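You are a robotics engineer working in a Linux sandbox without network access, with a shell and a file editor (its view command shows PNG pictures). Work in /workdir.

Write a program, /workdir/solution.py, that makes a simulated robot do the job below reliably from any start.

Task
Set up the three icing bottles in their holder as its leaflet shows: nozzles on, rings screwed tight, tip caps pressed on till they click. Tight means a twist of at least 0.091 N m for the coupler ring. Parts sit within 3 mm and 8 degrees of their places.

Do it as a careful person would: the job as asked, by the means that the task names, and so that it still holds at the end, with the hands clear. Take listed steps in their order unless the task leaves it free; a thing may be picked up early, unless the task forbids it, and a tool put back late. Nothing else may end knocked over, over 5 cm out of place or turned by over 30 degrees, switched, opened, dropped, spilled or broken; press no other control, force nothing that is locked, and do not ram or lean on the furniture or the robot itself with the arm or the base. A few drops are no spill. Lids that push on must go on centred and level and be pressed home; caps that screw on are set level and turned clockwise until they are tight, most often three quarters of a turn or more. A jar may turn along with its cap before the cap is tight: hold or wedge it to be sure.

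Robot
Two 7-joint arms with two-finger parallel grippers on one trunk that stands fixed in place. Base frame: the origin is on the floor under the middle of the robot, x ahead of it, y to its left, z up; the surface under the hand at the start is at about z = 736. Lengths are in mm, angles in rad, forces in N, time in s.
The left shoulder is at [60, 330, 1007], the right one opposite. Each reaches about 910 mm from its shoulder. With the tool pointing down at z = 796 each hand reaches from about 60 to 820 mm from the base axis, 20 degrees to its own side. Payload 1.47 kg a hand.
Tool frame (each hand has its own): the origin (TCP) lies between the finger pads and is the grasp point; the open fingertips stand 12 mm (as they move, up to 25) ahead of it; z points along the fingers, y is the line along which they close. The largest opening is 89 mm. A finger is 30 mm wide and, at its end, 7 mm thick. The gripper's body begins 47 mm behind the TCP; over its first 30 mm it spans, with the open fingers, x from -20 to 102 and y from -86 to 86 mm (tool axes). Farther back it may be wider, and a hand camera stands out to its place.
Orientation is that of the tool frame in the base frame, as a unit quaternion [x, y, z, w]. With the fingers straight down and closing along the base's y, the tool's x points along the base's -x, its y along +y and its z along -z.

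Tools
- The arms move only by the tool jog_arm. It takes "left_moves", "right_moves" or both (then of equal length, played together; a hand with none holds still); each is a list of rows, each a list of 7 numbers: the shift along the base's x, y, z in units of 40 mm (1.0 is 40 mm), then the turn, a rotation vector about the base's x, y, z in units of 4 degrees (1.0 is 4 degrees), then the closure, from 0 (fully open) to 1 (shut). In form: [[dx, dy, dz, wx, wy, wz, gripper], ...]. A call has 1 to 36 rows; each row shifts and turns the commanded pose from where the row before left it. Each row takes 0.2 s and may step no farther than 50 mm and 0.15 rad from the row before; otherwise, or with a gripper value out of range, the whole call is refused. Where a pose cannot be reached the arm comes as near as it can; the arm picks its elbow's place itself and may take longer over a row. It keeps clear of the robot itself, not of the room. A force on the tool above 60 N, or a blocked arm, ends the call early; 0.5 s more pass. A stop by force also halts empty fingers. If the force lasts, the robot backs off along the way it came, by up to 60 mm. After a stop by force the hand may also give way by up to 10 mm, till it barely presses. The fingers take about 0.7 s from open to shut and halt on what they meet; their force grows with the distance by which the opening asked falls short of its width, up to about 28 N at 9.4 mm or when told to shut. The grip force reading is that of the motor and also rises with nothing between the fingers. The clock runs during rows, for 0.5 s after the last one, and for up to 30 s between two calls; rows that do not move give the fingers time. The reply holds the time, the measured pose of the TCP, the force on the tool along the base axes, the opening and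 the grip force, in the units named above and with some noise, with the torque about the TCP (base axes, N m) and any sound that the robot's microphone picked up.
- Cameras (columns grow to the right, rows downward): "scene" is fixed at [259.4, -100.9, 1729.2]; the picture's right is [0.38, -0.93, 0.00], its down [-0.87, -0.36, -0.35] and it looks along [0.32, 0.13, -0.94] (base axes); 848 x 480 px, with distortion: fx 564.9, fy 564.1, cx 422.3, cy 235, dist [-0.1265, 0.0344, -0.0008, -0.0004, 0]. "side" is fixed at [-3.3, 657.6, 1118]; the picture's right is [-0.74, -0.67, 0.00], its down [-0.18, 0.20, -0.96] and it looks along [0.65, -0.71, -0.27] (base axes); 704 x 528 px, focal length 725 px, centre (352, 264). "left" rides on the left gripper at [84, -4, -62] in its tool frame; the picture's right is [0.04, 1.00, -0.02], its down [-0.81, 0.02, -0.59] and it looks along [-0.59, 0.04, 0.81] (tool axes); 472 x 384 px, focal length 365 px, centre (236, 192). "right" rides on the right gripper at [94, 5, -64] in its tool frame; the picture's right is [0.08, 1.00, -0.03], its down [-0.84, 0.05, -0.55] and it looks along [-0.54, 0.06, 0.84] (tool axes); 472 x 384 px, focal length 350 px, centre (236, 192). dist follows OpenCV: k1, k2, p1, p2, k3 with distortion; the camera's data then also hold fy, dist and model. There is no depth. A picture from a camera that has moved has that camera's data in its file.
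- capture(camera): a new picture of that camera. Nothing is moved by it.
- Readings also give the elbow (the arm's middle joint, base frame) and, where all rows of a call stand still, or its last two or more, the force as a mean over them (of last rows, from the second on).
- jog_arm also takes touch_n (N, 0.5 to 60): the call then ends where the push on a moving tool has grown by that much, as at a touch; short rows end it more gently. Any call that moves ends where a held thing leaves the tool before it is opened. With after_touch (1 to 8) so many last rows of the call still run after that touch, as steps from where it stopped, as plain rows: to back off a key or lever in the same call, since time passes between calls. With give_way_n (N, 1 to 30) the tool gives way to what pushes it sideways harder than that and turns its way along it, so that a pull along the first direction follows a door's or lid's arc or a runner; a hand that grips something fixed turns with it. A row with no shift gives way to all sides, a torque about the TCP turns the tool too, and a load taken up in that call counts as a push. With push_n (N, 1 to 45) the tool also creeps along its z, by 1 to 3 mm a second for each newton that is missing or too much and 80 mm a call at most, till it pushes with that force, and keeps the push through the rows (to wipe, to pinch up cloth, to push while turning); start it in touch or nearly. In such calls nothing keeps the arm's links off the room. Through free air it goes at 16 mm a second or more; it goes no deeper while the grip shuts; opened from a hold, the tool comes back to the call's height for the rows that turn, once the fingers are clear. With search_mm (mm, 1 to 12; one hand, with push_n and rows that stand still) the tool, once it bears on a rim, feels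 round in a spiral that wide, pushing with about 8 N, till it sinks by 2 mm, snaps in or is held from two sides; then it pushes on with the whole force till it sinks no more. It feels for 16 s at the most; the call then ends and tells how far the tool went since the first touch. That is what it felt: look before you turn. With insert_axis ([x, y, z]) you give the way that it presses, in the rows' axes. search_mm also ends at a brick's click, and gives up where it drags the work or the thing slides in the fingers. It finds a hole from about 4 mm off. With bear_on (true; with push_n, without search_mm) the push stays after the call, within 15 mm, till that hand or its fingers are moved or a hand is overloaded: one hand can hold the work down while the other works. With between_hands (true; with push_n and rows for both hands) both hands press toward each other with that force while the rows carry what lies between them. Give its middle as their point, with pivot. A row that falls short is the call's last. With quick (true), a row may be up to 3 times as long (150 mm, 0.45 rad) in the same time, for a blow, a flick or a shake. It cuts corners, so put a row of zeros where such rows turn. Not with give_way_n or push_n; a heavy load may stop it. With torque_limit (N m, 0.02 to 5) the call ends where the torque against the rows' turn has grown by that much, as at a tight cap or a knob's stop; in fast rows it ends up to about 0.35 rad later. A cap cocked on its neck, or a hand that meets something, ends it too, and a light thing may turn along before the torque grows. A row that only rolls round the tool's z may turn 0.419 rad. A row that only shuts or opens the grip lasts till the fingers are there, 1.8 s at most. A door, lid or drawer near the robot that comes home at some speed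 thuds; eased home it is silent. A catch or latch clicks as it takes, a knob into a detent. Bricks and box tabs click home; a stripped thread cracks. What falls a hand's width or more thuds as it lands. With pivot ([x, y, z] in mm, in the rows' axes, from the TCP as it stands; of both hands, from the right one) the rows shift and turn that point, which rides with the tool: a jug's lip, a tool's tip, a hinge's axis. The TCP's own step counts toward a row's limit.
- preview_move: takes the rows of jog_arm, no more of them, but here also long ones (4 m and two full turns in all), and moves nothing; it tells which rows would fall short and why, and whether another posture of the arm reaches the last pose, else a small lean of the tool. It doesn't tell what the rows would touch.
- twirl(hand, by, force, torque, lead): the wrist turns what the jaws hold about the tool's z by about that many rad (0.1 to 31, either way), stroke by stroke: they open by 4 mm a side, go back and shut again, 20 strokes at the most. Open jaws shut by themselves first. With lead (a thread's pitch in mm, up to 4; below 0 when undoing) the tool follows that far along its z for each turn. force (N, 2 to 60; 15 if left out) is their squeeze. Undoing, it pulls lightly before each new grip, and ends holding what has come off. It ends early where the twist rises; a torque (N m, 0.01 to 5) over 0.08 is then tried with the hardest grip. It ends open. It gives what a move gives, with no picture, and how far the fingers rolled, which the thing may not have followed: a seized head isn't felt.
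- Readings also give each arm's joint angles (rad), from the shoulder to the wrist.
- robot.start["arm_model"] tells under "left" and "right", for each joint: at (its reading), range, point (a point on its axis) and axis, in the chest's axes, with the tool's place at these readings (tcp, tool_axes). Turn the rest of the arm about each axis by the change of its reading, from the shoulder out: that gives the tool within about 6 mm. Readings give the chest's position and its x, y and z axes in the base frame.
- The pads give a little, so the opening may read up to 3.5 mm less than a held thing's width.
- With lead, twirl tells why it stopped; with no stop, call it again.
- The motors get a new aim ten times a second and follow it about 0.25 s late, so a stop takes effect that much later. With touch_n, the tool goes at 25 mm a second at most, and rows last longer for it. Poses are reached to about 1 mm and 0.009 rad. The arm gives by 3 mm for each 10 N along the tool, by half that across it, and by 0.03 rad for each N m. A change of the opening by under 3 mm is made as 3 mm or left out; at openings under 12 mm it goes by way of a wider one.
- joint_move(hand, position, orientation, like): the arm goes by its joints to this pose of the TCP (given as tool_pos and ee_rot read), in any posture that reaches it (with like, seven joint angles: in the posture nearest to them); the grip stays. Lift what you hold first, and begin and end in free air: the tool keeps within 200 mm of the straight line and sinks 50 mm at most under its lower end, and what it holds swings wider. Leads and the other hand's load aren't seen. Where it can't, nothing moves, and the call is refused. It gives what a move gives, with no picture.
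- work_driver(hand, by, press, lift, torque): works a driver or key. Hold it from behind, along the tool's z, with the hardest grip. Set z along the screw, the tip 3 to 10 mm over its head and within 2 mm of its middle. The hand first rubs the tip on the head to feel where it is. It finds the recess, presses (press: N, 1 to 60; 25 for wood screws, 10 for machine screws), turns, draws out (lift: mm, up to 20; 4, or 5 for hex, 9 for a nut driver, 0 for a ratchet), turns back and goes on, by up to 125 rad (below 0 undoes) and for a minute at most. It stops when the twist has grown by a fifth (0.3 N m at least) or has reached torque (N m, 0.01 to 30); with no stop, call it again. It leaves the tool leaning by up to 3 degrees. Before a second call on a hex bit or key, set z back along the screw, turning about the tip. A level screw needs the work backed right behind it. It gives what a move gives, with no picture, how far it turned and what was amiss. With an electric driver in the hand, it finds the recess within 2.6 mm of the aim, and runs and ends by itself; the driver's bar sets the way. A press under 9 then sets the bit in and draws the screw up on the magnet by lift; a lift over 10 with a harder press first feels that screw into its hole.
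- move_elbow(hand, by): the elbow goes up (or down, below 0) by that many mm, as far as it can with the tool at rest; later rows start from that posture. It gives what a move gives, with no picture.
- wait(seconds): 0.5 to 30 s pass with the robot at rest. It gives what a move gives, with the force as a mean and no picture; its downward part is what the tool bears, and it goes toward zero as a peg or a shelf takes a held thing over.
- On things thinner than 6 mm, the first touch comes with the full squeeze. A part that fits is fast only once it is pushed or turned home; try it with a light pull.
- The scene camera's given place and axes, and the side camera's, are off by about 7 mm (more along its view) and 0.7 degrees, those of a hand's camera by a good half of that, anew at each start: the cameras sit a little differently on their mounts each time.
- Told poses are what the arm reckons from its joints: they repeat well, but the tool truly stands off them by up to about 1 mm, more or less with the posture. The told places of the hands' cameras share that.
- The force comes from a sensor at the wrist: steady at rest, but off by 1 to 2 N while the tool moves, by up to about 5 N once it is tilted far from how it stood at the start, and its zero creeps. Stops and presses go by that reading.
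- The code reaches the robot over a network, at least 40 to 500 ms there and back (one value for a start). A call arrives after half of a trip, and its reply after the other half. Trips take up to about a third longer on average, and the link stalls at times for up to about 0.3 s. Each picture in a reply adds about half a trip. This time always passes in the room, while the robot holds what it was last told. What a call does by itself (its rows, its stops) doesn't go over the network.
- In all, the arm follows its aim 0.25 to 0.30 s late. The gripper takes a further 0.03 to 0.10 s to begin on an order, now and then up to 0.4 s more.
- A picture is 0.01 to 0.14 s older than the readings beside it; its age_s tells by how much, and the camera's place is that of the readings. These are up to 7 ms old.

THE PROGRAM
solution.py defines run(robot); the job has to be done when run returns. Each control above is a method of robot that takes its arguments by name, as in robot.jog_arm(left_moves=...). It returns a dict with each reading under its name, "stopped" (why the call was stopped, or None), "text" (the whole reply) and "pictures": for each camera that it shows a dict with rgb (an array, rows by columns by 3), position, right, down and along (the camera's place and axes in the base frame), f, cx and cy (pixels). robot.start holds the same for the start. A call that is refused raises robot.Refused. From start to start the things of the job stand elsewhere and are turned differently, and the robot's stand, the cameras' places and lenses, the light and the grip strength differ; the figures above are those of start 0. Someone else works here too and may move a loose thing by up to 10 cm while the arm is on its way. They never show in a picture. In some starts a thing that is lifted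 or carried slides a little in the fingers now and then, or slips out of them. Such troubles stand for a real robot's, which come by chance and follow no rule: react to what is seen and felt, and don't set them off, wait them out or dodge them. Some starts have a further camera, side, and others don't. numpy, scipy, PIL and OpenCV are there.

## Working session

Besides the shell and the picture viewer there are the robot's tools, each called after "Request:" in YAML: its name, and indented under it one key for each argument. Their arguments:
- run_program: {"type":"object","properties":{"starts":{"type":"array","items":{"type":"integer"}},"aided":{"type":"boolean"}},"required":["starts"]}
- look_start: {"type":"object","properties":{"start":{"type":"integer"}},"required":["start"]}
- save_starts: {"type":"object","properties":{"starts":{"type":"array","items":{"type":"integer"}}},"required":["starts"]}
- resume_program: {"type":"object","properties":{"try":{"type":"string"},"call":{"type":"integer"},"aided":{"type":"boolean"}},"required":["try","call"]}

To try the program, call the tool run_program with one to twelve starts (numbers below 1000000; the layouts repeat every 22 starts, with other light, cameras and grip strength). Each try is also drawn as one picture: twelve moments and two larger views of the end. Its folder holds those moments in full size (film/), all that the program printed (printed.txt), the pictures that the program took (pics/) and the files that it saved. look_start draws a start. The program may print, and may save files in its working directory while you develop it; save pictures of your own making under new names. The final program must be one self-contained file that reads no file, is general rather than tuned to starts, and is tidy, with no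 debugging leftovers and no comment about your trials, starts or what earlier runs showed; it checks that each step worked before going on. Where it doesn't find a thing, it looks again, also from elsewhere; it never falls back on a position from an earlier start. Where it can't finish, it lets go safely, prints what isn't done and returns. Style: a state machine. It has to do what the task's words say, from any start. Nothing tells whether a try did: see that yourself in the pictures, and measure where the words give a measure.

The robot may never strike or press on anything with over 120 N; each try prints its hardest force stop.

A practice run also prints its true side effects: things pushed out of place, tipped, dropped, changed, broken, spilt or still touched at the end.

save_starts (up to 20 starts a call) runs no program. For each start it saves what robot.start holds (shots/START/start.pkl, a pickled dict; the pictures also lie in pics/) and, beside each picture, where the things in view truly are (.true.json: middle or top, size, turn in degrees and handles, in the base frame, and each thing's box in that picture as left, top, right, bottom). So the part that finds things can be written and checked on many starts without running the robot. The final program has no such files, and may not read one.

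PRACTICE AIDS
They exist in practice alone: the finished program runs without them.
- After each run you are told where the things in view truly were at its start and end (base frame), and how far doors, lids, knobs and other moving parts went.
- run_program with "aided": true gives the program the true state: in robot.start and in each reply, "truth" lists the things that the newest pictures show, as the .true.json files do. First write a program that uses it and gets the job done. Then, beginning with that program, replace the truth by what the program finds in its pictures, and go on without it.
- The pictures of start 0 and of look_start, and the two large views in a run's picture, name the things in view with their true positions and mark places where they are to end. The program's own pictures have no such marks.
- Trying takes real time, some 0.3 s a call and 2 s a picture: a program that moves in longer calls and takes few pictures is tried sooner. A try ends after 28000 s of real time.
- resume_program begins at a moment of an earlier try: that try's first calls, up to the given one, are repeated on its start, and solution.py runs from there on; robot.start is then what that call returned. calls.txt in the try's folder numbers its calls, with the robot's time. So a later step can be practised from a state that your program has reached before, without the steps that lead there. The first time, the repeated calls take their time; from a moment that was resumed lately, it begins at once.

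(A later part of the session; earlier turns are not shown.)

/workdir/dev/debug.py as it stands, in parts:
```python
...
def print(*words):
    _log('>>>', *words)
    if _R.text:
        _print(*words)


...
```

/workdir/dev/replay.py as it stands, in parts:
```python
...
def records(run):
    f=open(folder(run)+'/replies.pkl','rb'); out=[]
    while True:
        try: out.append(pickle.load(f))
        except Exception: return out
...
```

Request:
run_program:
  starts: [2,8,11,18,21,26,1,3]
  aided: true

```text
start 2: the program ran to its end; ended at 468 s after 247 calls; force stops 0; side effects: none; picture: runs/010_start2/film.png
truly, at the start (base frame, mm): bottle holder middle [693.0, 21.0, 750.0], turned -142.0 degrees; blue icing bottle middle [720.0, 366.0, 794.0], turned -16.0 degrees; star nozzle middle [595.0, -342.0, 749.0], turned 33.0 degrees; green icing bottle middle [542.0, 370.0, 786.0], turned -20.0 degrees; writing nozzle middle [763.0, -215.0, 757.0], turned 27.0 degrees; pink icing bottle middle [752.0, 216.0, 794.0], turned 144.0 degrees; leaf nozzle middle [684.0, -154.0, 757.0], turned -11.0 degrees; coupler ring middle [732.0, -282.0, 748.0], turned 45.0 degrees; blue tip cap middle [597.0, -195.0, 750.0], turned 47.0 degrees; coupler ring middle [676.0, -223.0, 748.0], turned -85.0 degrees; green tip cap middle [728.0, -174.0, 750.0], turned -26.0 degrees; coupler ring middle [650.0, -292.0, 748.0], turned -152.0 degrees; pink tip cap middle [752.0, -378.0, 742.0], turned -111.0 degrees; nozzle board middle [653.0, -235.0, 736.0], turned -115.0 degrees; tea towel middle [465.0, -527.0, 752.0], its own corners [[599.0, -535.0, 733.0], [537.0, -475.0, 733.0], [328.0, -559.0, 733.0], [430.0, -537.0, 760.0]], 21% lying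 open; bottle board middle [722.0, 293.0, 736.0], turned -96.0 degrees
truly, at the end (base frame, mm): bottle holder middle [706.0, 1.0, 750.0], turned -134.0 degrees; blue icing bottle middle [720.0, 366.0, 794.0], turned -16.0 degrees; star nozzle middle [595.0, -342.0, 749.0], turned 33.0 degrees; green icing bottle middle [542.0, 370.0, 786.0], turned -20.0 degrees; writing nozzle middle [763.0, -215.0, 757.0], turned 27.0 degrees; pink icing bottle middle [651.0, -65.0, 794.0], turned 135.0 degrees; leaf nozzle middle [684.0, -154.0, 757.0], turned -11.0 degrees; coupler ring middle [732.0, -282.0, 748.0], turned 45.0 degrees; blue tip cap middle [597.0, -195.0, 750.0], turned 47.0 degrees; coupler ring middle [676.0, -223.0, 748.0], turned -85.0 degrees; green tip cap middle [728.0, -174.0, 750.0], turned -26.0 degrees; coupler ring middle [650.0, -292.0, 748.0], turned -152.0 degrees; pink tip cap middle [752.0, -378.0, 742.0], turned -111.0 degrees; tea towel middle [465.0, -527.0, 752.0], its own corners [[599.0, -535.0, 733.0], [537.0, -475.0, 733.0], [328.0, -559.0, 733.0], [430.0, -537.0, 760.0]], 21% lying open
put_on: the pink bottle stopped -3 mm over its seat
put_on: the pink bottle stopped -3 mm over its seat
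put_on: the pink bottle stopped -3 mm over its seat
put_on: the pink bottle stopped -3 mm over its seat
put_on: the pink bottle stopped -3 mm over its seat
put_on: the pink bottle stopped -3 mm over its seat
put_on: the pink bottle stopped -3 mm over its seat
put_on: the pink bottle stopped -3 mm over its seat
put_on: the pink bottle stopped -4 mm over its seat
put_on: the pink bottle stopped -4 mm over its seat
put_on: the pink bottle stopped -3 mm over its seat
put_on: the pink bottle stopped -3 mm over its seat
put_on: the pink bottle stopped -3 mm over its seat
put_on: the pink bottle stopped -5 mm over its seat
put_on: the pink bottle stopped -5 mm over its seat
put_on: the pink bottle stopped 17 mm over its seat
put_on: the pink bottle stopped -5 mm over its seat
put_on: the pink bottle stopped -5 mm over its seat
put_on: the pink bottle stopped -5 mm over its seat
put_on: the pink bottle stopped -5 mm over its seat
put_on: the pink bottle stopped -5 mm over its seat
put_on: the pink bottle stopped -5 mm over its seat
put_on: the pink bottle stopped -5 mm over its seat
put_on: the pink bottle stopped -5 mm over its seat
put_on: the pink bottle stopped -5 mm over its seat
put_on: the pink bottle stopped -5 mm over its seat
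put_on: the pink bottle stopped -5 mm over its seat
put_on: the pink bottle stopped -5 mm over its seat
put_on: the pink bottle stopped -5 mm over its seat
put_on: the pink bottle stopped -5 mm over its seat
Not done: the blue bottle is not in the holder; the green bottle is not in the holder; the pink bottle is not in the holder.

start 8: the program ran to its end; ended at 412 s after 249 calls; force stops 0; side effects: none; picture: runs/010_start8/film.png
truly, at the start (base frame, mm): bottle holder middle [586.0, -50.0, 749.0], turned 138.0 degrees; green icing bottle middle [555.0, 130.0, 790.0], turned 48.0 degrees; star nozzle middle [566.0, -430.0, 756.0], turned 41.0 degrees; blue icing bottle middle [646.0, 219.0, 790.0], turned -52.0 degrees; writing nozzle middle [607.0, -343.0, 756.0], turned 145.0 degrees; pink icing bottle middle [721.0, 69.0, 790.0], turned 10.0 degrees; leaf nozzle middle [484.0, -421.0, 756.0], turned 1.0 degrees; coupler ring middle [492.0, -365.0, 747.0], turned -78.0 degrees; green tip cap middle [585.0, -246.0, 741.0], turned -111.0 degrees; coupler ring middle [697.0, -437.0, 739.0], turned -129.0 degrees; blue tip cap middle [637.0, -410.0, 749.0], turned 127.0 degrees; coupler ring middle [540.0, -249.0, 744.0], turned -176.0 degrees; pink tip cap middle [493.0, -288.0, 749.0], turned -17.0 degrees; nozzle board middle [576.0, -366.0, 736.0], turned -103.0 degrees
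truly, at the end (base frame, mm): bottle holder middle [588.0, -53.0, 749.0], turned 138.0 degrees; green icing bottle middle [644.0, -112.0, 790.0], turned 48.0 degrees; star nozzle middle [566.0, -430.0, 756.0], turned 41.0 degrees; blue icing bottle middle [646.0, 219.0, 790.0], turned -52.0 degrees; writing nozzle middle [607.0, -343.0, 756.0], turned 145.0 degrees; pink icing bottle middle [721.0, 69.0, 790.0], turned 10.0 degrees; leaf nozzle middle [484.0, -421.0, 756.0], turned 1.0 degrees; coupler ring middle [492.0, -365.0, 747.0], turned -78.0 degrees; green tip cap middle [585.0, -246.0, 741.0], turned -111.0 degrees; coupler ring middle [697.0, -437.0, 739.0], turned -129.0 degrees; blue tip cap middle [637.0, -410.0, 749.0], turned 127.0 degrees; coupler ring middle [540.0, -249.0, 744.0], turned -176.0 degrees; pink tip cap middle [493.0, -288.0, 749.0], turned -17.0 degrees; tea towel middle [419.0, -646.0, 752.0], its own corners [[554.0, -653.0, 733.0], [491.0, -594.0, 733.0], [283.0, -679.0, 733.0], [385.0, -657.0, 760.0]], 21% lying open; pink t-shirt middle [563.0, 517.0, 764.0], its own corners (two of the hem, then the upper outer ends) [[642.0, 511.0, 733.0], [569.0, 512.0, 733.0], [527.0, 621.0, 733.0], [607.0, 433.0, 733.0]], the middle of its top edge [483.0, 551.0, 737.0], 20% lying open; nozzle board middle [576.0, -366.0, 736.0], turned -103.0 degrees
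put_on: the green bottle stopped -2 mm over its seat
put_on: the green bottle stopped -2 mm over its seat
put_on: the green bottle stopped -2 mm over its seat
put_on: the green bottle stopped -2 mm over its seat
put_on: the green bottle stopped -2 mm over its seat
put_on: the green bottle stopped -2 mm over its seat
put_on: the green bottle stopped -2 mm over its seat
put_on: the green bottle stopped -2 mm over its seat
put_on: the green bottle stopped 17 mm over its seat
put_on: the green bottle stopped -2 mm over its seat
put_on: the green bottle stopped -2 mm over its seat
put_on: the green bottle stopped -2 mm over its seat
put_on: the green bottle stopped -2 mm over its seat
put_on: the green bottle stopped -2 mm over its seat
put_on: the green bottle stopped -2 mm over its seat
put_on: the green bottle stopped -2 mm over its seat
put_on: the green bottle stopped -2 mm over its seat
put_on: the green bottle stopped -2 mm over its seat
put_on: the green bottle stopped -2 mm over its seat
put_on: the green bottle stopped -2 mm over its seat
put_on: the green bottle stopped -2 mm over its seat
put_on: the green bottle stopped -2 mm over its seat
put_on: the green bottle stopped 19 mm over its seat
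put_on: the green bottle stopped -2 mm over its seat
put_on: the green bottle stopped 19 mm over its seat
put_on: the green bottle stopped -3 mm over its seat
put_on: the green bottle stopped -3 mm over its seat
put_on: the green bottle stopped 19 mm over its seat
put_on: the green bottle stopped -2 mm over its seat
put_on: the green bottle stopped 17 mm over its seat
Not done: the green bottle is not in the holder; the blue bottle is not in the holder; the pink bottle is not in the holder.

start 11: the program ran to its end; ended at 401 s after 221 calls; force stops 0; side effects: none; picture: runs/010_start11/film.png
truly, at the start (base frame, mm): bottle holder middle [605.0, 76.0, 749.0], turned -9.0 degrees; blue icing bottle middle [617.0, 472.0, 781.0], turned -112.0 degrees; star nozzle middle [709.0, -238.0, 740.0], turned 87.0 degrees; green icing bottle middle [481.0, 321.0, 781.0], turned -161.0 degrees; writing nozzle middle [480.0, -117.0, 748.0], turned -105.0 degrees; pink icing bottle middle [792.0, 415.0, 753.0], turned -100.0 degrees; leaf nozzle middle [693.0, -84.0, 756.0], turned 96.0 degrees; coupler ring middle [506.0, -301.0, 741.0], turned -104.0 degrees; blue tip cap middle [630.0, -226.0, 750.0], turned 170.0 degrees; coupler ring middle [608.0, -134.0, 748.0], turned -97.0 degrees; green tip cap middle [521.0, -201.0, 750.0], turned 130.0 degrees; coupler ring middle [576.0, -218.0, 748.0], turned -147.0 degrees; pink tip cap middle [638.0, -274.0, 742.0], turned 58.0 degrees; bottle board middle [623.0, 333.0, 738.0], turned -79.0 degrees; nozzle board middle [597.0, -164.0, 737.0], turned -93.0 degrees
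truly, at the end (base frame, mm): bottle holder middle [605.0, 76.0, 749.0], turned -9.0 degrees; blue icing bottle middle [617.0, 472.0, 781.0], turned -112.0 degrees; star nozzle middle [709.0, -238.0, 740.0], turned 87.0 degrees; green icing bottle middle [481.0, 321.0, 781.0], turned -161.0 degrees; writing nozzle middle [480.0, -117.0, 748.0], turned -105.0 degrees; pink icing bottle middle [602.0, 76.0, 782.0], turned 81.0 degrees; leaf nozzle middle [693.0, -84.0, 756.0], turned 96.0 degrees; coupler ring middle [506.0, -301.0, 741.0], turned -104.0 degrees; blue tip cap middle [630.0, -226.0, 750.0], turned 170.0 degrees; coupler ring middle [608.0, -134.0, 748.0], turned -97.0 degrees; green tip cap middle [521.0, -201.0, 750.0], turned 130.0 degrees; coupler ring middle [576.0, -218.0, 748.0], turned -147.0 degrees; pink tip cap middle [638.0, -274.0, 742.0], turned 58.0 degrees; tea towel middle [441.0, -472.0, 754.0], its own corners [[575.0, -467.0, 734.0], [508.0, -414.0, 734.0], [308.0, -517.0, 734.0], [408.0, -486.0, 761.0]], 21% lying open; pink t-shirt middle [478.0, 699.0, 765.0], its own corners (two of the hem, then the upper outer ends) [[557.0, 700.0, 735.0], [485.0, 695.0, 735.0], [433.0, 799.0, 735.0], [529.0, 620.0, 735.0]], the middle of its top edge [395.0, 726.0, 738.0], 20% lying open; bottle board middle [623.0, 333.0, 738.0], turned -79.0 degrees
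put_on: the holder is not where it was
put_on: the holder is not where it was
put_on: the holder is not where it was
put_on: the pink bottle can't reach its place in this grip
put_on: the pink bottle can't reach its place in this grip
put_on: the pink bottle can't reach its place in this grip
put_on: the pink bottle can't reach its place in this grip
put_on: the pink bottle can't reach its place in this grip
put_on: the pink bottle can't reach its place in this grip
put_on: the pink bottle can't reach its place in this grip
put_on: the pink bottle can't reach its place in this grip
put_on: the pink bottle can't reach its place in this grip
put_on: the pink bottle can't reach its place in this grip
put_on: the pink bottle can't reach its place in this grip
put_on: the pink bottle can't reach its place in this grip
put_on: the pink bottle can't reach its place in this grip
put_on: the pink bottle can't reach its place in this grip
put_on: the pink bottle can't reach its place in this grip
put_on: the pink bottle can't reach its place in this grip
put_on: the pink bottle can't reach its place in this grip
put_on: the pink bottle can't reach its place in this grip
put_on: the pink bottle can't reach its place in this grip
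put_on: the pink bottle can't reach its place in this grip
put_on: the pink bottle can't reach its place in this grip
put_on: the pink bottle can't reach its place in this grip
put_on: the pink bottle can't reach its place in this grip
put_on: the pink bottle can't reach its place in this grip
put_on: the pink bottle can't reach its place in this grip
put_on: the pink bottle can't reach its place in this grip
put_on: the pink bottle can't reach its place in this grip
Not done: the blue bottle is not in the holder; the green bottle is not in the holder; the pink bottle is not in the holder.

start 18: the program ran to its end; ended at 367 s after 269 calls; force stops 0; side effects: none; picture: runs/010_start18/film.png
truly, at the start (base frame, mm): bottle holder middle [588.0, 12.0, 757.0], turned 118.0 degrees; green icing bottle middle [603.0, 404.0, 792.0], turned -123.0 degrees; star nozzle middle [739.0, -165.0, 747.0], turned 58.0 degrees; pink icing bottle middle [626.0, 288.0, 800.0], turned 14.0 degrees; writing nozzle middle [678.0, -269.0, 764.0], turned -73.0 degrees; blue icing bottle middle [698.0, 394.0, 792.0], turned -12.0 degrees; leaf nozzle middle [734.0, -235.0, 756.0], turned 145.0 degrees; coupler ring middle [619.0, -148.0, 755.0], turned -31.0 degrees; green tip cap middle [599.0, -355.0, 749.0], turned -171.0 degrees; coupler ring middle [646.0, -200.0, 755.0], turned -77.0 degrees; pink tip cap middle [530.0, -312.0, 756.0], turned 90.0 degrees; coupler ring middle [559.0, -270.0, 755.0], turned -4.0 degrees; blue tip cap middle [539.0, -165.0, 756.0], turned 142.0 degrees; nozzle board middle [618.0, -236.0, 743.0], turned -92.0 degrees; tea towel middle [462.0, -548.0, 760.0], its own corners [[597.0, -546.0, 741.0], [530.0,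 -491.0, 741.0], [328.0, -590.0, 741.0], [429.0, -561.0, 767.0]], 21% lying open; bottle board middle [625.0, 267.0, 744.0], turned -91.0 degrees
truly, at the end (base frame, mm): bottle holder middle [600.0, -10.0, 757.0], turned 120.0 degrees; green icing bottle middle [603.0, 404.0, 792.0], turned -123.0 degrees; star nozzle middle [739.0, -165.0, 747.0], turned 58.0 degrees; pink icing bottle middle [593.0, -12.0, 800.0], turned -60.0 degrees; writing nozzle middle [678.0, -269.0, 764.0], turned -73.0 degrees; blue icing bottle middle [553.0, 59.0, 800.0], turned -60.0 degrees; leaf nozzle middle [734.0, -235.0, 756.0], turned 145.0 degrees; coupler ring middle [620.0, -156.0, 755.0], turned -39.0 degrees; green tip cap middle [599.0, -355.0, 749.0], turned -171.0 degrees; coupler ring middle [646.0, -200.0, 755.0], turned -77.0 degrees; pink tip cap middle [530.0, -312.0, 756.0], turned 90.0 degrees; coupler ring middle [559.0, -270.0, 755.0], turned -4.0 degrees; blue tip cap middle [539.0, -165.0, 756.0], turned 142.0 degrees; tea towel middle [462.0, -548.0, 760.0], its own corners [[597.0, -546.0, 741.0], [530.0, -491.0, 741.0], [328.0, -590.0, 741.0], [429.0, -561.0, 767.0]], 21% lying open; pink t-shirt middle [530.0, 622.0, 771.0], its own corners (two of the hem, then the upper outer ends) [[609.0, 621.0, 741.0], [537.0, 618.0, 741.0], [488.0, 724.0, 741.0], [579.0, 541.0, 741.0]], the middle of its top edge [448.0, 651.0, 745.0], 20% lying open
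put_on: the blue bottle stopped -3 mm over its seat
put_on: the blue bottle stopped -3 mm over its seat
put_on: the blue bottle stopped -3 mm over its seat
put_on: the blue bottle stopped -3 mm over its seat
put_on: the blue bottle stopped -3 mm over its seat
put_on: the blue bottle stopped -3 mm over its seat
put_on: the blue bottle stopped -3 mm over its seat
put_on: the blue bottle stopped -3 mm over its seat
put_on: the blue bottle stopped -3 mm over its seat
put_on: the blue bottle stopped -3 mm over its seat
put_on: the blue bottle stopped -3 mm over its seat
put_on: the blue bottle stopped -3 mm over its seat
put_on: the blue bottle stopped -3 mm over its seat
put_on: the blue bottle stopped -3 mm over its seat
put_on: the blue bottle stopped -3 mm over its seat
put_on: the blue bottle stopped -3 mm over its seat
put_on: the blue bottle stopped -3 mm over its seat
put_on: the blue bottle stopped -3 mm over its seat
put_on: the blue bottle stopped -3 mm over its seat
put_on: the blue bottle stopped -3 mm over its seat
put_on: the blue bottle stopped -3 mm over its seat
put_on: the blue bottle stopped -3 mm over its seat
put_on: the blue bottle stopped -3 mm over its seat
put_on: the blue bottle stopped -3 mm over its seat
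put_on: the blue bottle stopped -3 mm over its seat
put_on: the blue bottle stopped -3 mm over its seat
put_on: the blue bottle stopped -3 mm over its seat
put_on: the blue bottle stopped -3 mm over its seat
put_on: the blue bottle stopped -3 mm over its seat
put_on: the blue bottle stopped -3 mm over its seat
Not done: the green bottle is not in the holder; the pink bottle has no nozzle; the blue bottle is not in the holder.

start 21: the program ran to its end; ended at 679 s after 386 calls; force stops 0; side effects: none; picture: runs/010_start21/film.png
truly, at the start (base frame, mm): bottle holder middle [599.0, -18.0, 754.0], turned -116.0 degrees; pink icing bottle middle [673.0, 188.0, 797.0], turned -78.0 degrees; star nozzle middle [831.0, -214.0, 762.0], turned -70.0 degrees; blue icing bottle middle [614.0, 369.0, 759.0], turned -82.0 degrees; writing nozzle middle [736.0, -383.0, 762.0], turned -93.0 degrees; green icing bottle middle [548.0, 349.0, 790.0], turned -95.0 degrees; leaf nozzle middle [826.0, -270.0, 762.0], turned -174.0 degrees; coupler ring middle [735.0, -227.0, 753.0], turned 112.0 degrees; pink tip cap middle [685.0, -263.0, 754.0], turned -84.0 degrees; coupler ring middle [639.0, -362.0, 753.0], turned -75.0 degrees; blue tip cap middle [656.0, -206.0, 754.0], turned -100.0 degrees; coupler ring middle [767.0, -318.0, 753.0], turned -99.0 degrees; green tip cap middle [722.0, -337.0, 754.0], turned -114.0 degrees; bottle board middle [631.0, 215.0, 740.0], turned -96.0 degrees; nozzle board middle [739.0, -287.0, 741.0], turned -95.0 degrees
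truly, at the end (base frame, mm): bottle holder middle [612.0, -25.0, 754.0], turned -110.0 degrees; pink icing bottle middle [673.0, 188.0, 797.0], turned -78.0 degrees; star nozzle middle [831.0, -214.0, 762.0], turned -70.0 degrees; blue icing bottle middle [614.0, 369.0, 759.0], turned -82.0 degrees; writing nozzle middle [736.0, -383.0, 762.0], turned -93.0 degrees; green icing bottle middle [590.0, -108.0, 798.0], turned -110.0 degrees; leaf nozzle middle [826.0, -270.0, 762.0], turned -174.0 degrees; coupler ring middle [735.0, -227.0, 753.0], turned 112.0 degrees; pink tip cap middle [685.0, -263.0, 754.0], turned -84.0 degrees; coupler ring middle [639.0, -362.0, 753.0], turned -75.0 degrees; blue tip cap middle [656.0, -206.0, 754.0], turned -100.0 degrees; coupler ring middle [767.0, -318.0, 753.0], turned -99.0 degrees; green tip cap middle [722.0, -337.0, 754.0], turned -114.0 degrees; pink t-shirt middle [464.0, 547.0, 768.0], its own corners (two of the hem, then the upper outer ends) [[542.0, 562.0, 738.0], [472.0, 544.0, 738.0], [403.0, 638.0, 738.0], [528.0, 478.0, 738.0]], the middle of its top edge [378.0, 559.0, 742.0], 20% lying open
take: the fingers met something on their way to the green bottle
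take: the green bottle did not come up
take: the fingers met something on their way to the green bottle
put_on: the green bottle stopped -2 mm over its seat
put_on: the green bottle stopped -2 mm over its seat
put_on: the green bottle stopped -2 mm over its seat
put_on: the green bottle stopped -2 mm over its seat
put_on: the green bottle stopped -1 mm over its seat
put_on: the green bottle stopped -1 mm over its seat
put_on: the green bottle stopped -2 mm over its seat
put_on: the green bottle stopped -2 mm over its seat
put_on: the green bottle stopped -3 mm over its seat
put_on: the green bottle stopped -2 mm over its seat
put_on: the green bottle stopped -2 mm over its seat
put_on: the green bottle stopped -2 mm over its seat
put_on: the green bottle stopped -3 mm over its seat
put_on: the green bottle stopped -3 mm over its seat
put_on: the green bottle stopped -3 mm over its seat
put_on: the green bottle stopped -3 mm over its seat
put_on: the green bottle stopped -1 mm over its seat
put_on: the green bottle stopped -1 mm over its seat
put_on: the green bottle stopped -1 mm over its seat
put_on: the green bottle stopped -1 mm over its seat
put_on: the green bottle stopped -1 mm over its seat
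put_on: the green bottle stopped -1 mm over its seat
put_on: the green bottle stopped -1 mm over its seat
put_on: the green bottle stopped -1 mm over its seat
put_on: the green bottle stopped -2 mm over its seat
put_on: the green bottle stopped -1 mm over its seat
put_on: the green bottle stopped -2 mm over its seat
Not done: the pink bottle is not in the holder; the blue bottle is not in the holder; the green bottle is not in the holder.

start 26: the program ran to its end; ended at 408 s after 293 calls; force stops 0; side effects: none; picture: runs/010_start26/film.png
truly, at the start (base frame, mm): bottle holder middle [603.0, 14.0, 753.0], turned 147.0 degrees; pink icing bottle middle [809.0, 175.0, 796.0], turned 132.0 degrees; star nozzle middle [712.0, -373.0, 760.0], turned -93.0 degrees; blue icing bottle middle [763.0, 270.0, 796.0], turned 43.0 degrees; writing nozzle middle [578.0, -270.0, 760.0], turned -147.0 degrees; green icing bottle middle [536.0, 267.0, 788.0], turned 19.0 degrees; leaf nozzle middle [581.0, -369.0, 760.0], turned -151.0 degrees; coupler ring middle [644.0, -243.0, 751.0], turned 19.0 degrees; pink tip cap middle [618.0, -174.0, 745.0], turned 65.0 degrees; coupler ring middle [578.0, -186.0, 751.0], turned -118.0 degrees; blue tip cap middle [697.0, -278.0, 753.0], turned 145.0 degrees; coupler ring middle [678.0, -388.0, 751.0], turned 163.0 degrees; green tip cap middle [488.0, -223.0, 746.0], turned -82.0 degrees; nozzle board middle [642.0, -301.0, 740.0], turned -101.0 degrees; bottle board middle [718.0, 246.0, 740.0], turned -88.0 degrees
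truly, at the end (base frame, mm): bottle holder middle [601.0, 14.0, 753.0], turned 146.0 degrees; pink icing bottle middle [667.0, -38.0, 796.0], turned 145.0 degrees; star nozzle middle [712.0, -373.0, 760.0], turned -93.0 degrees; blue icing bottle middle [598.0, 9.0, 796.0], turned 56.0 degrees; writing nozzle middle [578.0, -270.0, 760.0], turned -147.0 degrees; green icing bottle middle [529.0, 54.0, 796.0], turned -34.0 degrees; leaf nozzle middle [581.0, -369.0, 760.0], turned -151.0 degrees; coupler ring middle [644.0, -243.0, 751.0], turned 19.0 degrees; pink tip cap middle [618.0, -174.0, 745.0], turned 65.0 degrees; coupler ring middle [578.0, -186.0, 751.0], turned -118.0 degrees; blue tip cap middle [697.0, -278.0, 753.0], turned 145.0 degrees; coupler ring middle [678.0, -388.0, 751.0], turned 163.0 degrees; green tip cap middle [488.0, -223.0, 746.0], turned -82.0 degrees; tea towel middle [475.0, -571.0, 756.0], its own corners [[610.0, -573.0, 737.0], [545.0, -517.0, 737.0], [340.0, -610.0, 737.0], [441.0, -583.0, 763.0]], 21% lying open; pink t-shirt middle [571.0, 596.0, 768.0], its own corners (two of the hem, then the upper outer ends) [[650.0, 593.0, 737.0], [577.0, 592.0, 737.0], [531.0, 699.0, 737.0], [618.0, 515.0, 737.0]], the middle of its top edge [489.0, 627.0, 741.0], 20% lying open
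put_on: the blue bottle stopped -0 mm over its seat
put_on: the blue bottle stopped -0 mm over its seat
put_on: the pink bottle stopped -1 mm over its seat
put_on: the pink bottle stopped -2 mm over its seat
put_on: the pink bottle stopped -2 mm over its seat
put_on: the pink bottle stopped -1 mm over its seat
put_on: the pink bottle stopped -2 mm over its seat
put_on: the pink bottle stopped -1 mm over its seat
put_on: the pink bottle stopped -1 mm over its seat
put_on: the pink bottle stopped -2 mm over its seat
put_on: the pink bottle stopped -1 mm over its seat
put_on: the pink bottle stopped -2 mm over its seat
put_on: the pink bottle stopped -2 mm over its seat
put_on: the pink bottle stopped -2 mm over its seat
put_on: the pink bottle stopped 20 mm over its seat
put_on: the pink bottle stopped -2 mm over its seat
put_on: the pink bottle stopped -1 mm over its seat
put_on: the pink bottle stopped -2 mm over its seat
put_on: the pink bottle stopped 19 mm over its seat
put_on: the pink bottle stopped -2 mm over its seat
put_on: the pink bottle stopped -2 mm over its seat
put_on: the pink bottle stopped -2 mm over its seat
put_on: the pink bottle stopped -2 mm over its seat
put_on: the pink bottle stopped -2 mm over its seat
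put_on: the pink bottle stopped -2 mm over its seat
put_on: the pink bottle stopped 19 mm over its seat
put_on: the pink bottle stopped 19 mm over its seat
put_on: the pink bottle stopped -2 mm over its seat
put_on: the pink bottle stopped -2 mm over its seat
put_on: the pink bottle stopped -2 mm over its seat
Not done: the pink bottle is not in the holder; the blue bottle has no nozzle; the green bottle has no nozzle.

start 1: the program ran to its end; ended at 764 s after 517 calls; force stops 0; side effects: none; picture: runs/010_start1/film.png
truly, at the start (base frame, mm): bottle holder middle [585.0, -81.0, 762.0], turned 161.0 degrees; pink icing bottle middle [698.0, 172.0, 804.0], turned 174.0 degrees; star nozzle middle [681.0, -423.0, 768.0], turned 115.0 degrees; blue icing bottle middle [748.0, 57.0, 804.0], turned 10.0 degrees; writing nozzle middle [680.0, -520.0, 761.0], turned -19.0 degrees; green icing bottle middle [653.0, 65.0, 804.0], turned -123.0 degrees; leaf nozzle middle [649.0, -410.0, 768.0], turned 111.0 degrees; coupler ring middle [581.0, -364.0, 760.0], turned 128.0 degrees; pink tip cap middle [512.0, -521.0, 761.0], turned 61.0 degrees; coupler ring middle [574.0, -447.0, 760.0], turned -24.0 degrees; blue tip cap middle [523.0, -440.0, 761.0], turned -45.0 degrees; coupler ring middle [556.0, -505.0, 760.0], turned 28.0 degrees; green tip cap middle [535.0, -335.0, 761.0], turned -57.0 degrees; nozzle board middle [585.0, -450.0, 749.0], turned -109.0 degrees; bottle board middle [712.0, 116.0, 749.0], turned -86.0 degrees; tea towel middle [404.0, -707.0, 765.0], its own corners [[537.0, -723.0, 746.0], [479.0, -660.0, 746.0], [265.0, -730.0, 746.0], [369.0, -715.0, 772.0]], 21% lying open
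truly, at the end (base frame, mm): bottle holder middle [585.0, -78.0, 762.0], turned 160.0 degrees; pink icing bottle middle [660.0, -113.0, 804.0], turned 158.0 degrees; star nozzle middle [661.0, -113.0, 863.0], turned 166.0 degrees; blue icing bottle middle [582.0, -85.0, 804.0], turned -20.0 degrees; writing nozzle middle [582.0, -85.0, 863.0], turned 23.0 degrees; green icing bottle middle [505.0, -57.0, 804.0], turned -110.0 degrees; leaf nozzle middle [505.0, -58.0, 863.0], turned 155.0 degrees; coupler ring middle [660.0, -113.0, 843.0], turned 36.0 degrees; pink tip cap middle [678.0, -285.0, 754.0], turned -31.0 degrees; coupler ring middle [582.0, -85.0, 843.0], turned -100.0 degrees; blue tip cap middle [582.0, -85.0, 874.0], turned -2.0 degrees; coupler ring middle [505.0, -57.0, 843.0], turned -39.0 degrees; green tip cap middle [505.0, -58.0, 874.0], turned -22.0 degrees; nozzle board middle [586.0, -448.0, 749.0], turned -110.0 degrees; tea towel middle [404.0, -707.0, 765.0], its own corners [[537.0, -723.0, 746.0], [479.0, -660.0, 746.0], [265.0, -730.0, 746.0], [369.0, -715.0, 772.0]], 21% lying open; pink t-shirt middle [626.0, 444.0, 777.0], its own corners (two of the hem, then the upper outer ends) [[704.0, 432.0, 746.0], [632.0, 439.0, 746.0], [598.0, 550.0, 746.0], [664.0, 357.0, 746.0]], the middle of its top edge [548.0, 483.0, 750.0], 20% lying open
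put_on: the blue bottle stopped -1 mm over its seat
put_on: the blue bottle stopped -1 mm over its seat
put_on: the blue bottle stopped -1 mm over its seat
put_on: the blue bottle stopped -1 mm over its seat
put_on: the pink bottle stopped 1 mm over its seat
put_on: the pink bottle stopped 0 mm over its seat
put_on: the pink bottle stopped 0 mm over its seat
put_on: the pink bottle stopped 0 mm over its seat
put_on: the pink bottle stopped 1 mm over its seat
take: the pink cap is not where it was
put_on: the pink cap stopped 12 mm over its seat
put_on: the pink cap stopped 12 mm over its seat
put_on: the pink cap stopped 12 mm over its seat
put_on: the pink cap stopped 12 mm over its seat
put_on: the pink cap stopped 12 mm over its seat
put_on: the pink cap stopped 12 mm over its seat
put_on: the pink cap stopped 12 mm over its seat
put_on: the pink cap stopped 12 mm over its seat
put_on: the pink cap stopped 12 mm over its seat
put_on: the pink cap stopped 12 mm over its seat
put_on: the pink cap stopped 12 mm over its seat
put_on: the pink cap stopped 12 mm over its seat
put_on: the pink cap stopped 12 mm over its seat
put_on: the pink cap stopped 12 mm over its seat
put_on: the pink cap stopped 12 mm over its seat
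put_on: the pink cap stopped 12 mm over its seat
put_on: the pink cap stopped 12 mm over its seat
put_on: the pink cap stopped 12 mm over its seat
put_on: the pink cap stopped 12 mm over its seat
put_on: the pink cap stopped 12 mm over its seat
Not done: the pink bottle has no cap.

start 3: the program ran to its end; ended at 641 s after 381 calls; force stops 0; side effects: none; picture: runs/010_start3/film.png
truly, at the start (base frame, mm): bottle holder middle [613.0, 32.0, 753.0], turned 20.0 degrees; blue icing bottle middle [718.0, 258.0, 795.0], turned 142.0 degrees; star nozzle middle [601.0, -292.0, 760.0], turned -100.0 degrees; pink icing bottle middle [660.0, 295.0, 795.0], turned -162.0 degrees; writing nozzle middle [719.0, -291.0, 752.0], turned -43.0 degrees; green icing bottle middle [577.0, 440.0, 786.0], turned -172.0 degrees; leaf nozzle middle [655.0, -226.0, 760.0], turned -53.0 degrees; coupler ring middle [593.0, -193.0, 752.0], turned -56.0 degrees; blue tip cap middle [580.0, -134.0, 745.0], turned 51.0 degrees; coupler ring middle [619.0, -319.0, 752.0], turned 128.0 degrees; pink tip cap middle [727.0, -353.0, 745.0], turned 86.0 degrees; coupler ring middle [561.0, -371.0, 744.0], turned -67.0 degrees; green tip cap middle [542.0, -234.0, 754.0], turned 35.0 degrees; nozzle board middle [612.0, -256.0, 741.0], turned -101.0 degrees; tea towel middle [477.0, -550.0, 757.0], its own corners [[611.0, -544.0, 737.0], [543.0, -492.0, 737.0], [344.0, -596.0, 737.0], [444.0, -564.0, 764.0]], 21% lying open; bottle board middle [657.0, 282.0, 741.0], turned -86.0 degrees
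truly, at the end (base frame, mm): bottle holder middle [614.0, 32.0, 753.0], turned 20.0 degrees; blue icing bottle middle [537.0, 10.0, 794.0], turned 110.0 degrees; star nozzle middle [536.0, 10.0, 851.0], turned -10.0 degrees; pink icing bottle middle [612.0, 38.0, 794.0], turned -161.0 degrees; writing nozzle middle [612.0, 38.0, 851.0], turned -3.0 degrees; green icing bottle middle [687.0, 66.0, 794.0], turned -161.0 degrees; leaf nozzle middle [688.0, 66.0, 851.0], turned -42.0 degrees; coupler ring middle [537.0, 10.0, 832.0], turned 166.0 degrees; blue tip cap middle [536.0, 10.0, 862.0], turned 18.0 degrees; coupler ring middle [612.0, 38.0, 832.0], turned 18.0 degrees; pink tip cap middle [612.0, 38.0, 862.0], turned 105.0 degrees; coupler ring middle [687.0, 66.0, 832.0], turned -169.0 degrees; green tip cap middle [688.0, 66.0, 862.0], turned 45.0 degrees; tea towel middle [477.0, -550.0, 757.0], its own corners [[611.0, -544.0, 737.0], [543.0, -492.0, 737.0], [344.0, -596.0, 737.0], [444.0, -564.0, 764.0]], 21% lying open; pink t-shirt middle [509.0, 621.0, 768.0], its own corners (two of the hem, then the upper outer ends) [[589.0, 623.0, 738.0], [516.0, 617.0, 738.0], [464.0, 722.0, 738.0], [561.0, 542.0, 738.0]], the middle of its top edge [426.0, 648.0, 741.0], 20% lying open; nozzle board middle [613.0, -259.0, 741.0], turned -102.0 degrees
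put_on: the green bottle stopped -0 mm over its seat
Done: the three bottles stand in the holder with their nozzles, tight rings and clicked caps.
```

```bash
cd /workdir && echo 11; sed -n '/TAKE/,$p' runs/010_start11/log.txt | head -24 | cut -c1-150; echo 21; sed -n '/TAKE/,$p' runs/010_start21/log.txt | head -36| cut -c1-150; echo 1; grep "found pink cap" runs/010_start1/log.txt;  sed -n '/TAKE pink cap/,$p' runs/010_start1/log.txt | head -40| cut -c1-150
```

```text
11
[335 #170] TAKE pink bottle left lean 78 cost 68 socket 2 
[345 #174]   track pink bottle 0.74 by [ 0.8 -0.1 -1.   0.  -0.   0.3] err [-30.2   4.9   0.9] tilt 90/90
[349 #176]   track pink bottle 0.73 by [ 0.6 -0.2 -0.4 -0.  -0.   0. ] err [-29.6   4.7   0.5] tilt 90/90
[354 #179] PUT_ON
[364 #184]   load 0.35 by [-1.9 -0.2  3.4 -0.2  1.  -0.1] err [ 1.9 -0.5 28.4] tilt 1/180 open 38.0
[364 #184]   track holder 0.13 by [ 1.   0.   0.   0.   0.  -0.1] err [ 0.2 -0.1  0.5] tilt 0/0
[364 #184] >>> put_on: the holder is not where it was
[364 #184] RECOVER
[366 #185] PUT_ON
[367 #187]   load 0.35 by [-0.1  0.2 -0.3 -0.  -0.4  0.1] err [ 2.4 -0.7 28.9] tilt 0/179 open 38.0
[367 #187]   track holder 0.12 by [ 0.9 -0.5  0.   0.   0.  -0.1] err [ 0.1 -0.5  0.5] tilt 0/0
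[367 #187] >>> put_on: the holder is not where it was
[367 #187] RECOVER
[369 #188] PUT_ON
[370 #190]   load 0.21 by [ -2.3  -0.  -15.7   0.  -16.9   0. ] err [-0.1 -0.2 32.3] tilt 17/179 open 38.0
[370 #190]   track holder 0.15 by [ 1.  -0.3  0.   0.   0.  -0.1] err [ 0.3 -0.4  0.5] tilt 0/0
[370 #190] >>> put_on: the holder is not where it was
[370 #190] RECOVER
[372 #191] PUT_ON
[372 #191] >>> put_on: the pink bottle can't reach its place in this grip
[372 #191] RECOVER
[373 #192] PUT_ON
[373 #192] >>> put_on: the pink bottle can't reach its place in this grip
[373 #192] RECOVER
21
[337 #158] TAKE green bottle left lean 0 cost 0 socket 2 
[343 #162]   track green bottle 0.46 by [-0.1 -0.5  0.4 -0.  -0.   1. ] err [-0.6  0.6 -0.2] tilt 0/0
[349 #164]   track green bottle 0.45 by [-0.1 -0.1 -0.4  0.   0.  -0.2] err [-0.6  0.5 -0.6] tilt 0/0
[352 #165]   touch 5 left [-0.5  0.  -3.4] F [0.5 0.1 0.5]
[352 #165] >>> take: the fingers met something on their way to the green bottle
[352 #165] RECOVER
[353 #166] SEARCH
[364 #174]   found green bottle 0.62 err [-1.   0.3 -0.3] tilt 0/0
[364 #174] TAKE green bottle left lean 0 cost 0 socket 2 
[370 #178]   track green bottle 0.50 by [ 0.1 -0.   0.5  0.  -0.   0.4] err [-0.9  0.3  0.2] tilt 0/0
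[377 #180]   track green bottle 0.48 by [-0.2 -0.  -0.6 -0.  -0.  -0.4] err [-1.   0.3 -0.4] tilt 0/0
[379 #181]   touch 5 left [-0.4  0.2 -2.8] F [0.1 0.1 0.5]
[383 #184]   ! jog_arm stopped in row 3 (left hand): the held thing left the tool; the commanded pose is now the measured one
[383 #184] >>> take: the green bottle did not come up
[383 #184] RECOVER
[386 #186] SEARCH
[396 #193]   found green bottle 0.65 err [-0.5  0.6  0.1] tilt 0/0
[396 #193] TAKE green bottle left lean 0 cost 0 socket 2 
[403 #197]   track green bottle 0.48 by [-0.  -0.2 -0.2 -0.   0.   0.3] err [-0.5  0.4 -0.1] tilt 0/0
[409 #199]   track green bottle 0.45 by [-0.3 -0.2 -0.5 -0.   0.  -0.2] err [-0.8  0.2 -0.6] tilt 0/0
[412 #200]   touch 5 left [-1.1 -0.7 -3.1] F [-0.3  0.1  1. ]
[412 #200] >>> take: the fingers met something on their way to the green bottle
[412 #200] RECOVER
[413 #201] SEARCH
[424 #209]   found green bottle 0.63 err [-1.   0.3 -0.1] tilt 0/0
[424 #209] TAKE green bottle left lean 0 cost 0 socket 2 
[431 #213]   track green bottle 0.59 by [ 0.3 -0.1  0.3  0.   0.   1.5] err [-0.7  0.2  0.2] tilt 0/0
[437 #215]   track green bottle 0.56 by [-0.3 -0.  -0.6  0.  -0.  -0.6] err [-1.   0.2 -0.4] tilt 0/0
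[442 #218] PUT_ON
[448 #222]   load 0.54 by [-1.  -0.4  2.7  0.2 -0.7 -0.2] err [-2.   0.6 -3.1] tilt 1/0 open 42.3
[448 #222]   track holder 0.71 by [-0.1 -0.2  0.   0.   0.  -0.1] err [-0.6 -0.2 -0.3] tilt 0/0
[450 #224]   load 0.56 by [ 0.   0.4  0.  -0.1  0.   0.1] err [-1.5  0.5 -2.8] tilt 0/0 open 42.3
[450 #224]   track holder 0.65 by [ 0.  -0.1  0.   0.   0.  -0. ] err [-0.6 -0.3 -0.3] tilt 0/0
[453 #225] >>> put_on: the green bottle stopped -2 mm over its seat
[453 #225] RECOVER
[455 #226] PUT_ON
1
[85 #47]   found pink cap 0.78 err [ 0.8  0.3 -0.2] tilt 0/0
[619 #383]   found pink cap 0.84 err [0.3 1.5 2.1] tilt 11/90
[604 #372] TAKE pink cap right lean 0 cost 0 socket 0 
[609 #375]   track pink cap 0.37 by [ -3.7 -12.1  -0.2  -0.    0.    0.2] err [1.  1.2 5.5] tilt 0/90
[609 #375] >>> take: the pink cap is not where it was
[609 #375] RECOVER
[611 #376] SEARCH
[619 #383]   found pink cap 0.84 err [0.3 1.5 2.1] tilt 11/90
[619 #383] TAKE pink cap right lean -12 cost 19 socket 0 
[627 #387]   track pink cap 0.83 by [-0.4  1.4 -0.4  2.7  6.   0.1] err [0.8 2.5 1.9] tilt 5/90
[631 #389]   track pink cap 0.64 by [-0.7  0.3  0.2  0.8  4.5  0. ] err [0.9 2.7 2. ] tilt 1/90
[636 #392] PUT_ON
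[641 #396]   load 0.65 by [ -7.6   0.    5.2   0.1 -25.5   0. ] err [-1.3  1.6 -2.1] tilt 25/91 open 20.8
[641 #396]   track pink bottle 0.42 by [-0.3  2.1  0.   0.   0.  -2. ] err [ 0.1  0.8 -0.2] tilt 0/0
[643 #398]   load 0.65 by [ 0.1  0.  -0.   0.1 -0.   0. ] err [-0.8  0.6 -3.3] tilt 0/116 open 20.8
[643 #398]   track pink bottle 0.41 by [ 0.3 -0.5  0.   0.   0.  -0.7] err [ 0.5  0.3 -0.2] tilt 0/0
[645 #399]   touch 4 left [ -0.3  -0.9 -19.2] F [-0.2 -0.4  1.7]
[645 #399] >>> put_on: the pink cap stopped 12 mm over its seat
[645 #399] RECOVER
[646 #400] PUT_ON
[650 #403]   load 0.65 by [ 0.1  0.1 -0.   0.1 -0.1  0. ] err [-0.8 -0.5 -2.9] tilt 0/116 open 20.8
[650 #403]   track pink bottle 0.51 by [-0.4 -0.5  0.   0.   0.  -2.1] err [ 0.  -0.2 -0.2] tilt 0/0
[651 #405]   load 0.67 by [-0.1  0.1 -0.   0.1 -0.   0. ] err [-1.  -0.6 -2.7] tilt 0/116 open 20.8
[651 #405]   track pink bottle 0.44 by [ 0.1 -0.1  0.   0.   0.  -2.1] err [ 0.1 -0.2 -0.2] tilt 0/0
[653 #406]   touch 4 left [ -0.8  -0.5 -19.1] F [-0.3 -0.6  1.3]
[653 #406] >>> put_on: the pink cap stopped 12 mm over its seat
[653 #406] RECOVER
[654 #407] PUT_ON
[656 #409]   load 0.65 by [-0.1  0.  -0.   0.1 -0.   0. ] err [-1.1 -0.4 -3.1] tilt 0/116 open 20.8
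[656 #409]   track pink bottle 0.51 by [-0.1  0.1  0.   0.   0.  -2. ] err [-0.  -0.2 -0.2] tilt 0/0
[657 #411]   load 0.67 by [-0.1  0.1  0.   0.1  0.   0. ] err [-0.4 -0.5 -3.5] tilt 0/116 open 20.8
[657 #411]   track pink bottle 0.42 by [ 0.2 -0.1  0.   0.   0.  -1.9] err [ 0.2 -0.3 -0.2] tilt 0/0
[659 #412]   touch 4 left [ -0.3   0.  -19.1] F [-0.4 -0.3  1.2]
[659 #412] >>> put_on: the pink cap stopped 12 mm over its seat
[659 #412] RECOVER
[660 #413] PUT_ON
[662 #415]   load 0.67 by [ 0.2 -0.1 -0.   0.1 -0.1  0. ] err [-0.6 -0.8 -3.5] tilt 0/116 open 20.8
[662 #415]   track pink bottle 0.50 by [ 0.   0.1  0.   0.   0.  -2.1] err [ 0.2 -0.2 -0.2] tilt 0/0
[663 #417]   load 0.66 by [-0.2 -0.1  0.   0.   0.1 -0. ] err [-0.8 -1.  -3.8] tilt 0/116 open 20.8
[663 #417]   track pink bottle 0.43 by [ 0. -0.  0.  0.  0. -2.] err [ 0.2 -0.2 -0.2] tilt 0/0
[665 #418]   touch 4 left [  0.7  -0.4 -19.3] F [-0.2 -0.2  1.2]
[665 #418] >>> put_on: the pink cap stopped 12 mm over its seat
```

```bash
cd /workdir && for s in 11 21; do echo $s; sed -n '/SEARCH/,/TAKE/p' runs/010_start$s/log.txt | head -16 | cut -c1-110; done; grep -h "heard" runs/010_start{1,3}/log.txt | head; cd dev; cat > hist.py <<'E'
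"""Prints when things truly moved in a try."""
from replay import *
import sys
R=records(sys.argv[1]); seen={}; t=0
for k,(n,a,r) in enumerate(R):
    if not isinstance(r,dict): continue
    t=r.get('time_s',t)
    for o in r.get('truth',[]):
        if len(sys.argv)>2 and not any(w in o['name'] for w in sys.argv[2:]): continue
        v=np.array(o['centre']+[o.get('tilt',0)])
        if o['name']!='coupler ring' and (o['name'] not in seen or abs(v-seen[o['name']][0]).max()>1.5):
            print(k,t,o['name'],v,o.get('yaw'),'last seen',seen.get(o['name'],[0,0])[1]); seen[o['name']]=[v,k]
        elif o['name'] in seen: seen[o['name']][1]=k
E
python3 hist.py 010_start1 "pink tip" "nozzle board" | head -8; python3 hist.py 010_start3 "nozzle board"; python3 hist.py 010_start21 "green ic" "blue ic" | head -8
```

```text
11
[50 #31] SEARCH
[66 #41]   found blue bottle 0.92 err [-0.4 -0.9  0.4] tilt 0/0
[66 #41]   found green bottle 0.84 err [ 0.4 -0.4  0.8] tilt 0/0
[125 #63]   found blue cap 0.86 err [-0.7  0.1 -0.6] tilt 0/0
[125 #63]   found pink cap 0.90 err [-0.8  0.3 -0.2] tilt 0/0
[179 #81]   found green cap 0.75 err [-0.7 -1.1 -0.1] tilt 0/0
[179 #81]   found white ring 0.79 err [-0.1 -0.2  0.4] tilt 0/0
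[179 #81]   found white ring 0.75 err [-0.3  0.3 -0.2] tilt 0/0
[179 #81]   found white ring 0.85 err [-0.7 -0.5  0.1] tilt 1/0
[179 #81]   found black nozzle 0.59 err [-1.4 -0.5 -0.1] tilt 0/0
[179 #81]   found gold nozzle 0.68 err [-2.1  0.   0.3] tilt 102/102
[228 #104]   found silver nozzle 0.72 err [-0.6  0.2  0.2] tilt 0/0
[335 #170]   found pink bottle 0.50 err [-31.    5.3   1.8] tilt 90/90
[335 #170]   search cpu 96
[335 #170] TAKE pink bottle left lean 78 cost 68 socket 2 
21
[55 #32] SEARCH
[71 #42]   found blue bottle 0.72 err [-0.7  0.8 -1.1] tilt 90/90
[71 #42]   found green bottle 0.74 err [-0.5  1.1 -0.7] tilt 0/0
[192 #81]   found blue cap 0.92 err [-0.5  0.   1. ] tilt 0/0
[192 #81]   found green cap 0.79 err [-1.   1.4  0.4] tilt 0/0
[192 #81]   found pink cap 0.88 err [-1.1  0.9  0.8] tilt 0/0
[192 #81]   found white ring 0.85 err [-0.3  0.7  0. ] tilt 0/0
[192 #81]   found white ring 0.87 err [-0.7  1.6 -0. ] tilt 0/0
[192 #81]   found white ring 0.82 err [-1.7  1.1  0.4] tilt 0/0
[192 #81]   found black nozzle 0.80 err [-0.9  1.5 -0.7] tilt 0/0
[192 #81]   found gold nozzle 0.61 err [-1.4  0.4 -1.1] tilt 0/0
[192 #81]   found silver nozzle 0.83 err [-0.4  1.2 -1.4] tilt 1/0
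[337 #158]   found pink bottle 0.88 err [-0.6 -0.5  0.4] tilt 0/0
[337 #158]   search cpu 84
[337 #158] TAKE green bottle left lean 0 cost 0 socket 2 
[353 #166] SEARCH
[570 #347]   ! jog_arm heard: snap
[600 #368]   ! jog_arm heard: snap
[763 #516]   ! joint_move heard: thud
[573 #331]   ! jog_arm heard: snap
[602 #352]   ! jog_arm heard: snap
[632 #373]   ! jog_arm heard: snap
0 0.0 pink tip cap [ 512. -521.  761.    0.] 61.0 last seen 0
0 0.0 nozzle board [ 585. -450.  749.    0.] -109.0 last seen 0
194 296.2 pink tip cap [ 514. -520.  761.    0.] 61.0 last seen 193
336 549.3 pink tip cap [ 508. -534.  755.   90.] -20.0 last seen 335
336 549.3 nozzle board [ 586. -448.  749.    0.] -110.0 last seen 335
392 635.7 pink tip cap [ 508. -533.  800.   90.] -21.0 last seen 391
393 637.0 pink tip cap [ 508. -532.  883.   90.] -21.0 last seen 392
394 640.3 pink tip cap [ 666. -119.  940.   91.] -128.0 last seen 393
0 0.0 nozzle board [ 612. -256.  741.    0.] -101.0 last seen 0
146 244.3 nozzle board [ 613. -259.  741.    0.] -102.0 last seen 145
0 0.0 blue icing bottle [614. 369. 759.  90.] -82.0 last seen 0
0 0.0 green icing bottle [548. 349. 790.   0.] -95.0 last seen 0
200 411.7 green icing bottle [550. 349. 790.   0.] -95.0 last seen 199
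218 442.5 green icing bottle [548. 349. 833.   0.] -95.0 last seen 217
219 444.1 green icing bottle [548. 349. 939.   0.] -95.0 last seen 218
220 446.1 green icing bottle [ 569. -100.  939.    0.] -115.0 last seen 219
221 447.7 green icing bottle [570. -98. 875.   0.] -116.0 last seen 220
223 449.5 green icing bottle [570. -99. 837.   0.] -116.0 last seen 222Exception ignored on flushing sys.stdout:
BrokenPipeError: [Errno 32] Broken pipe
```

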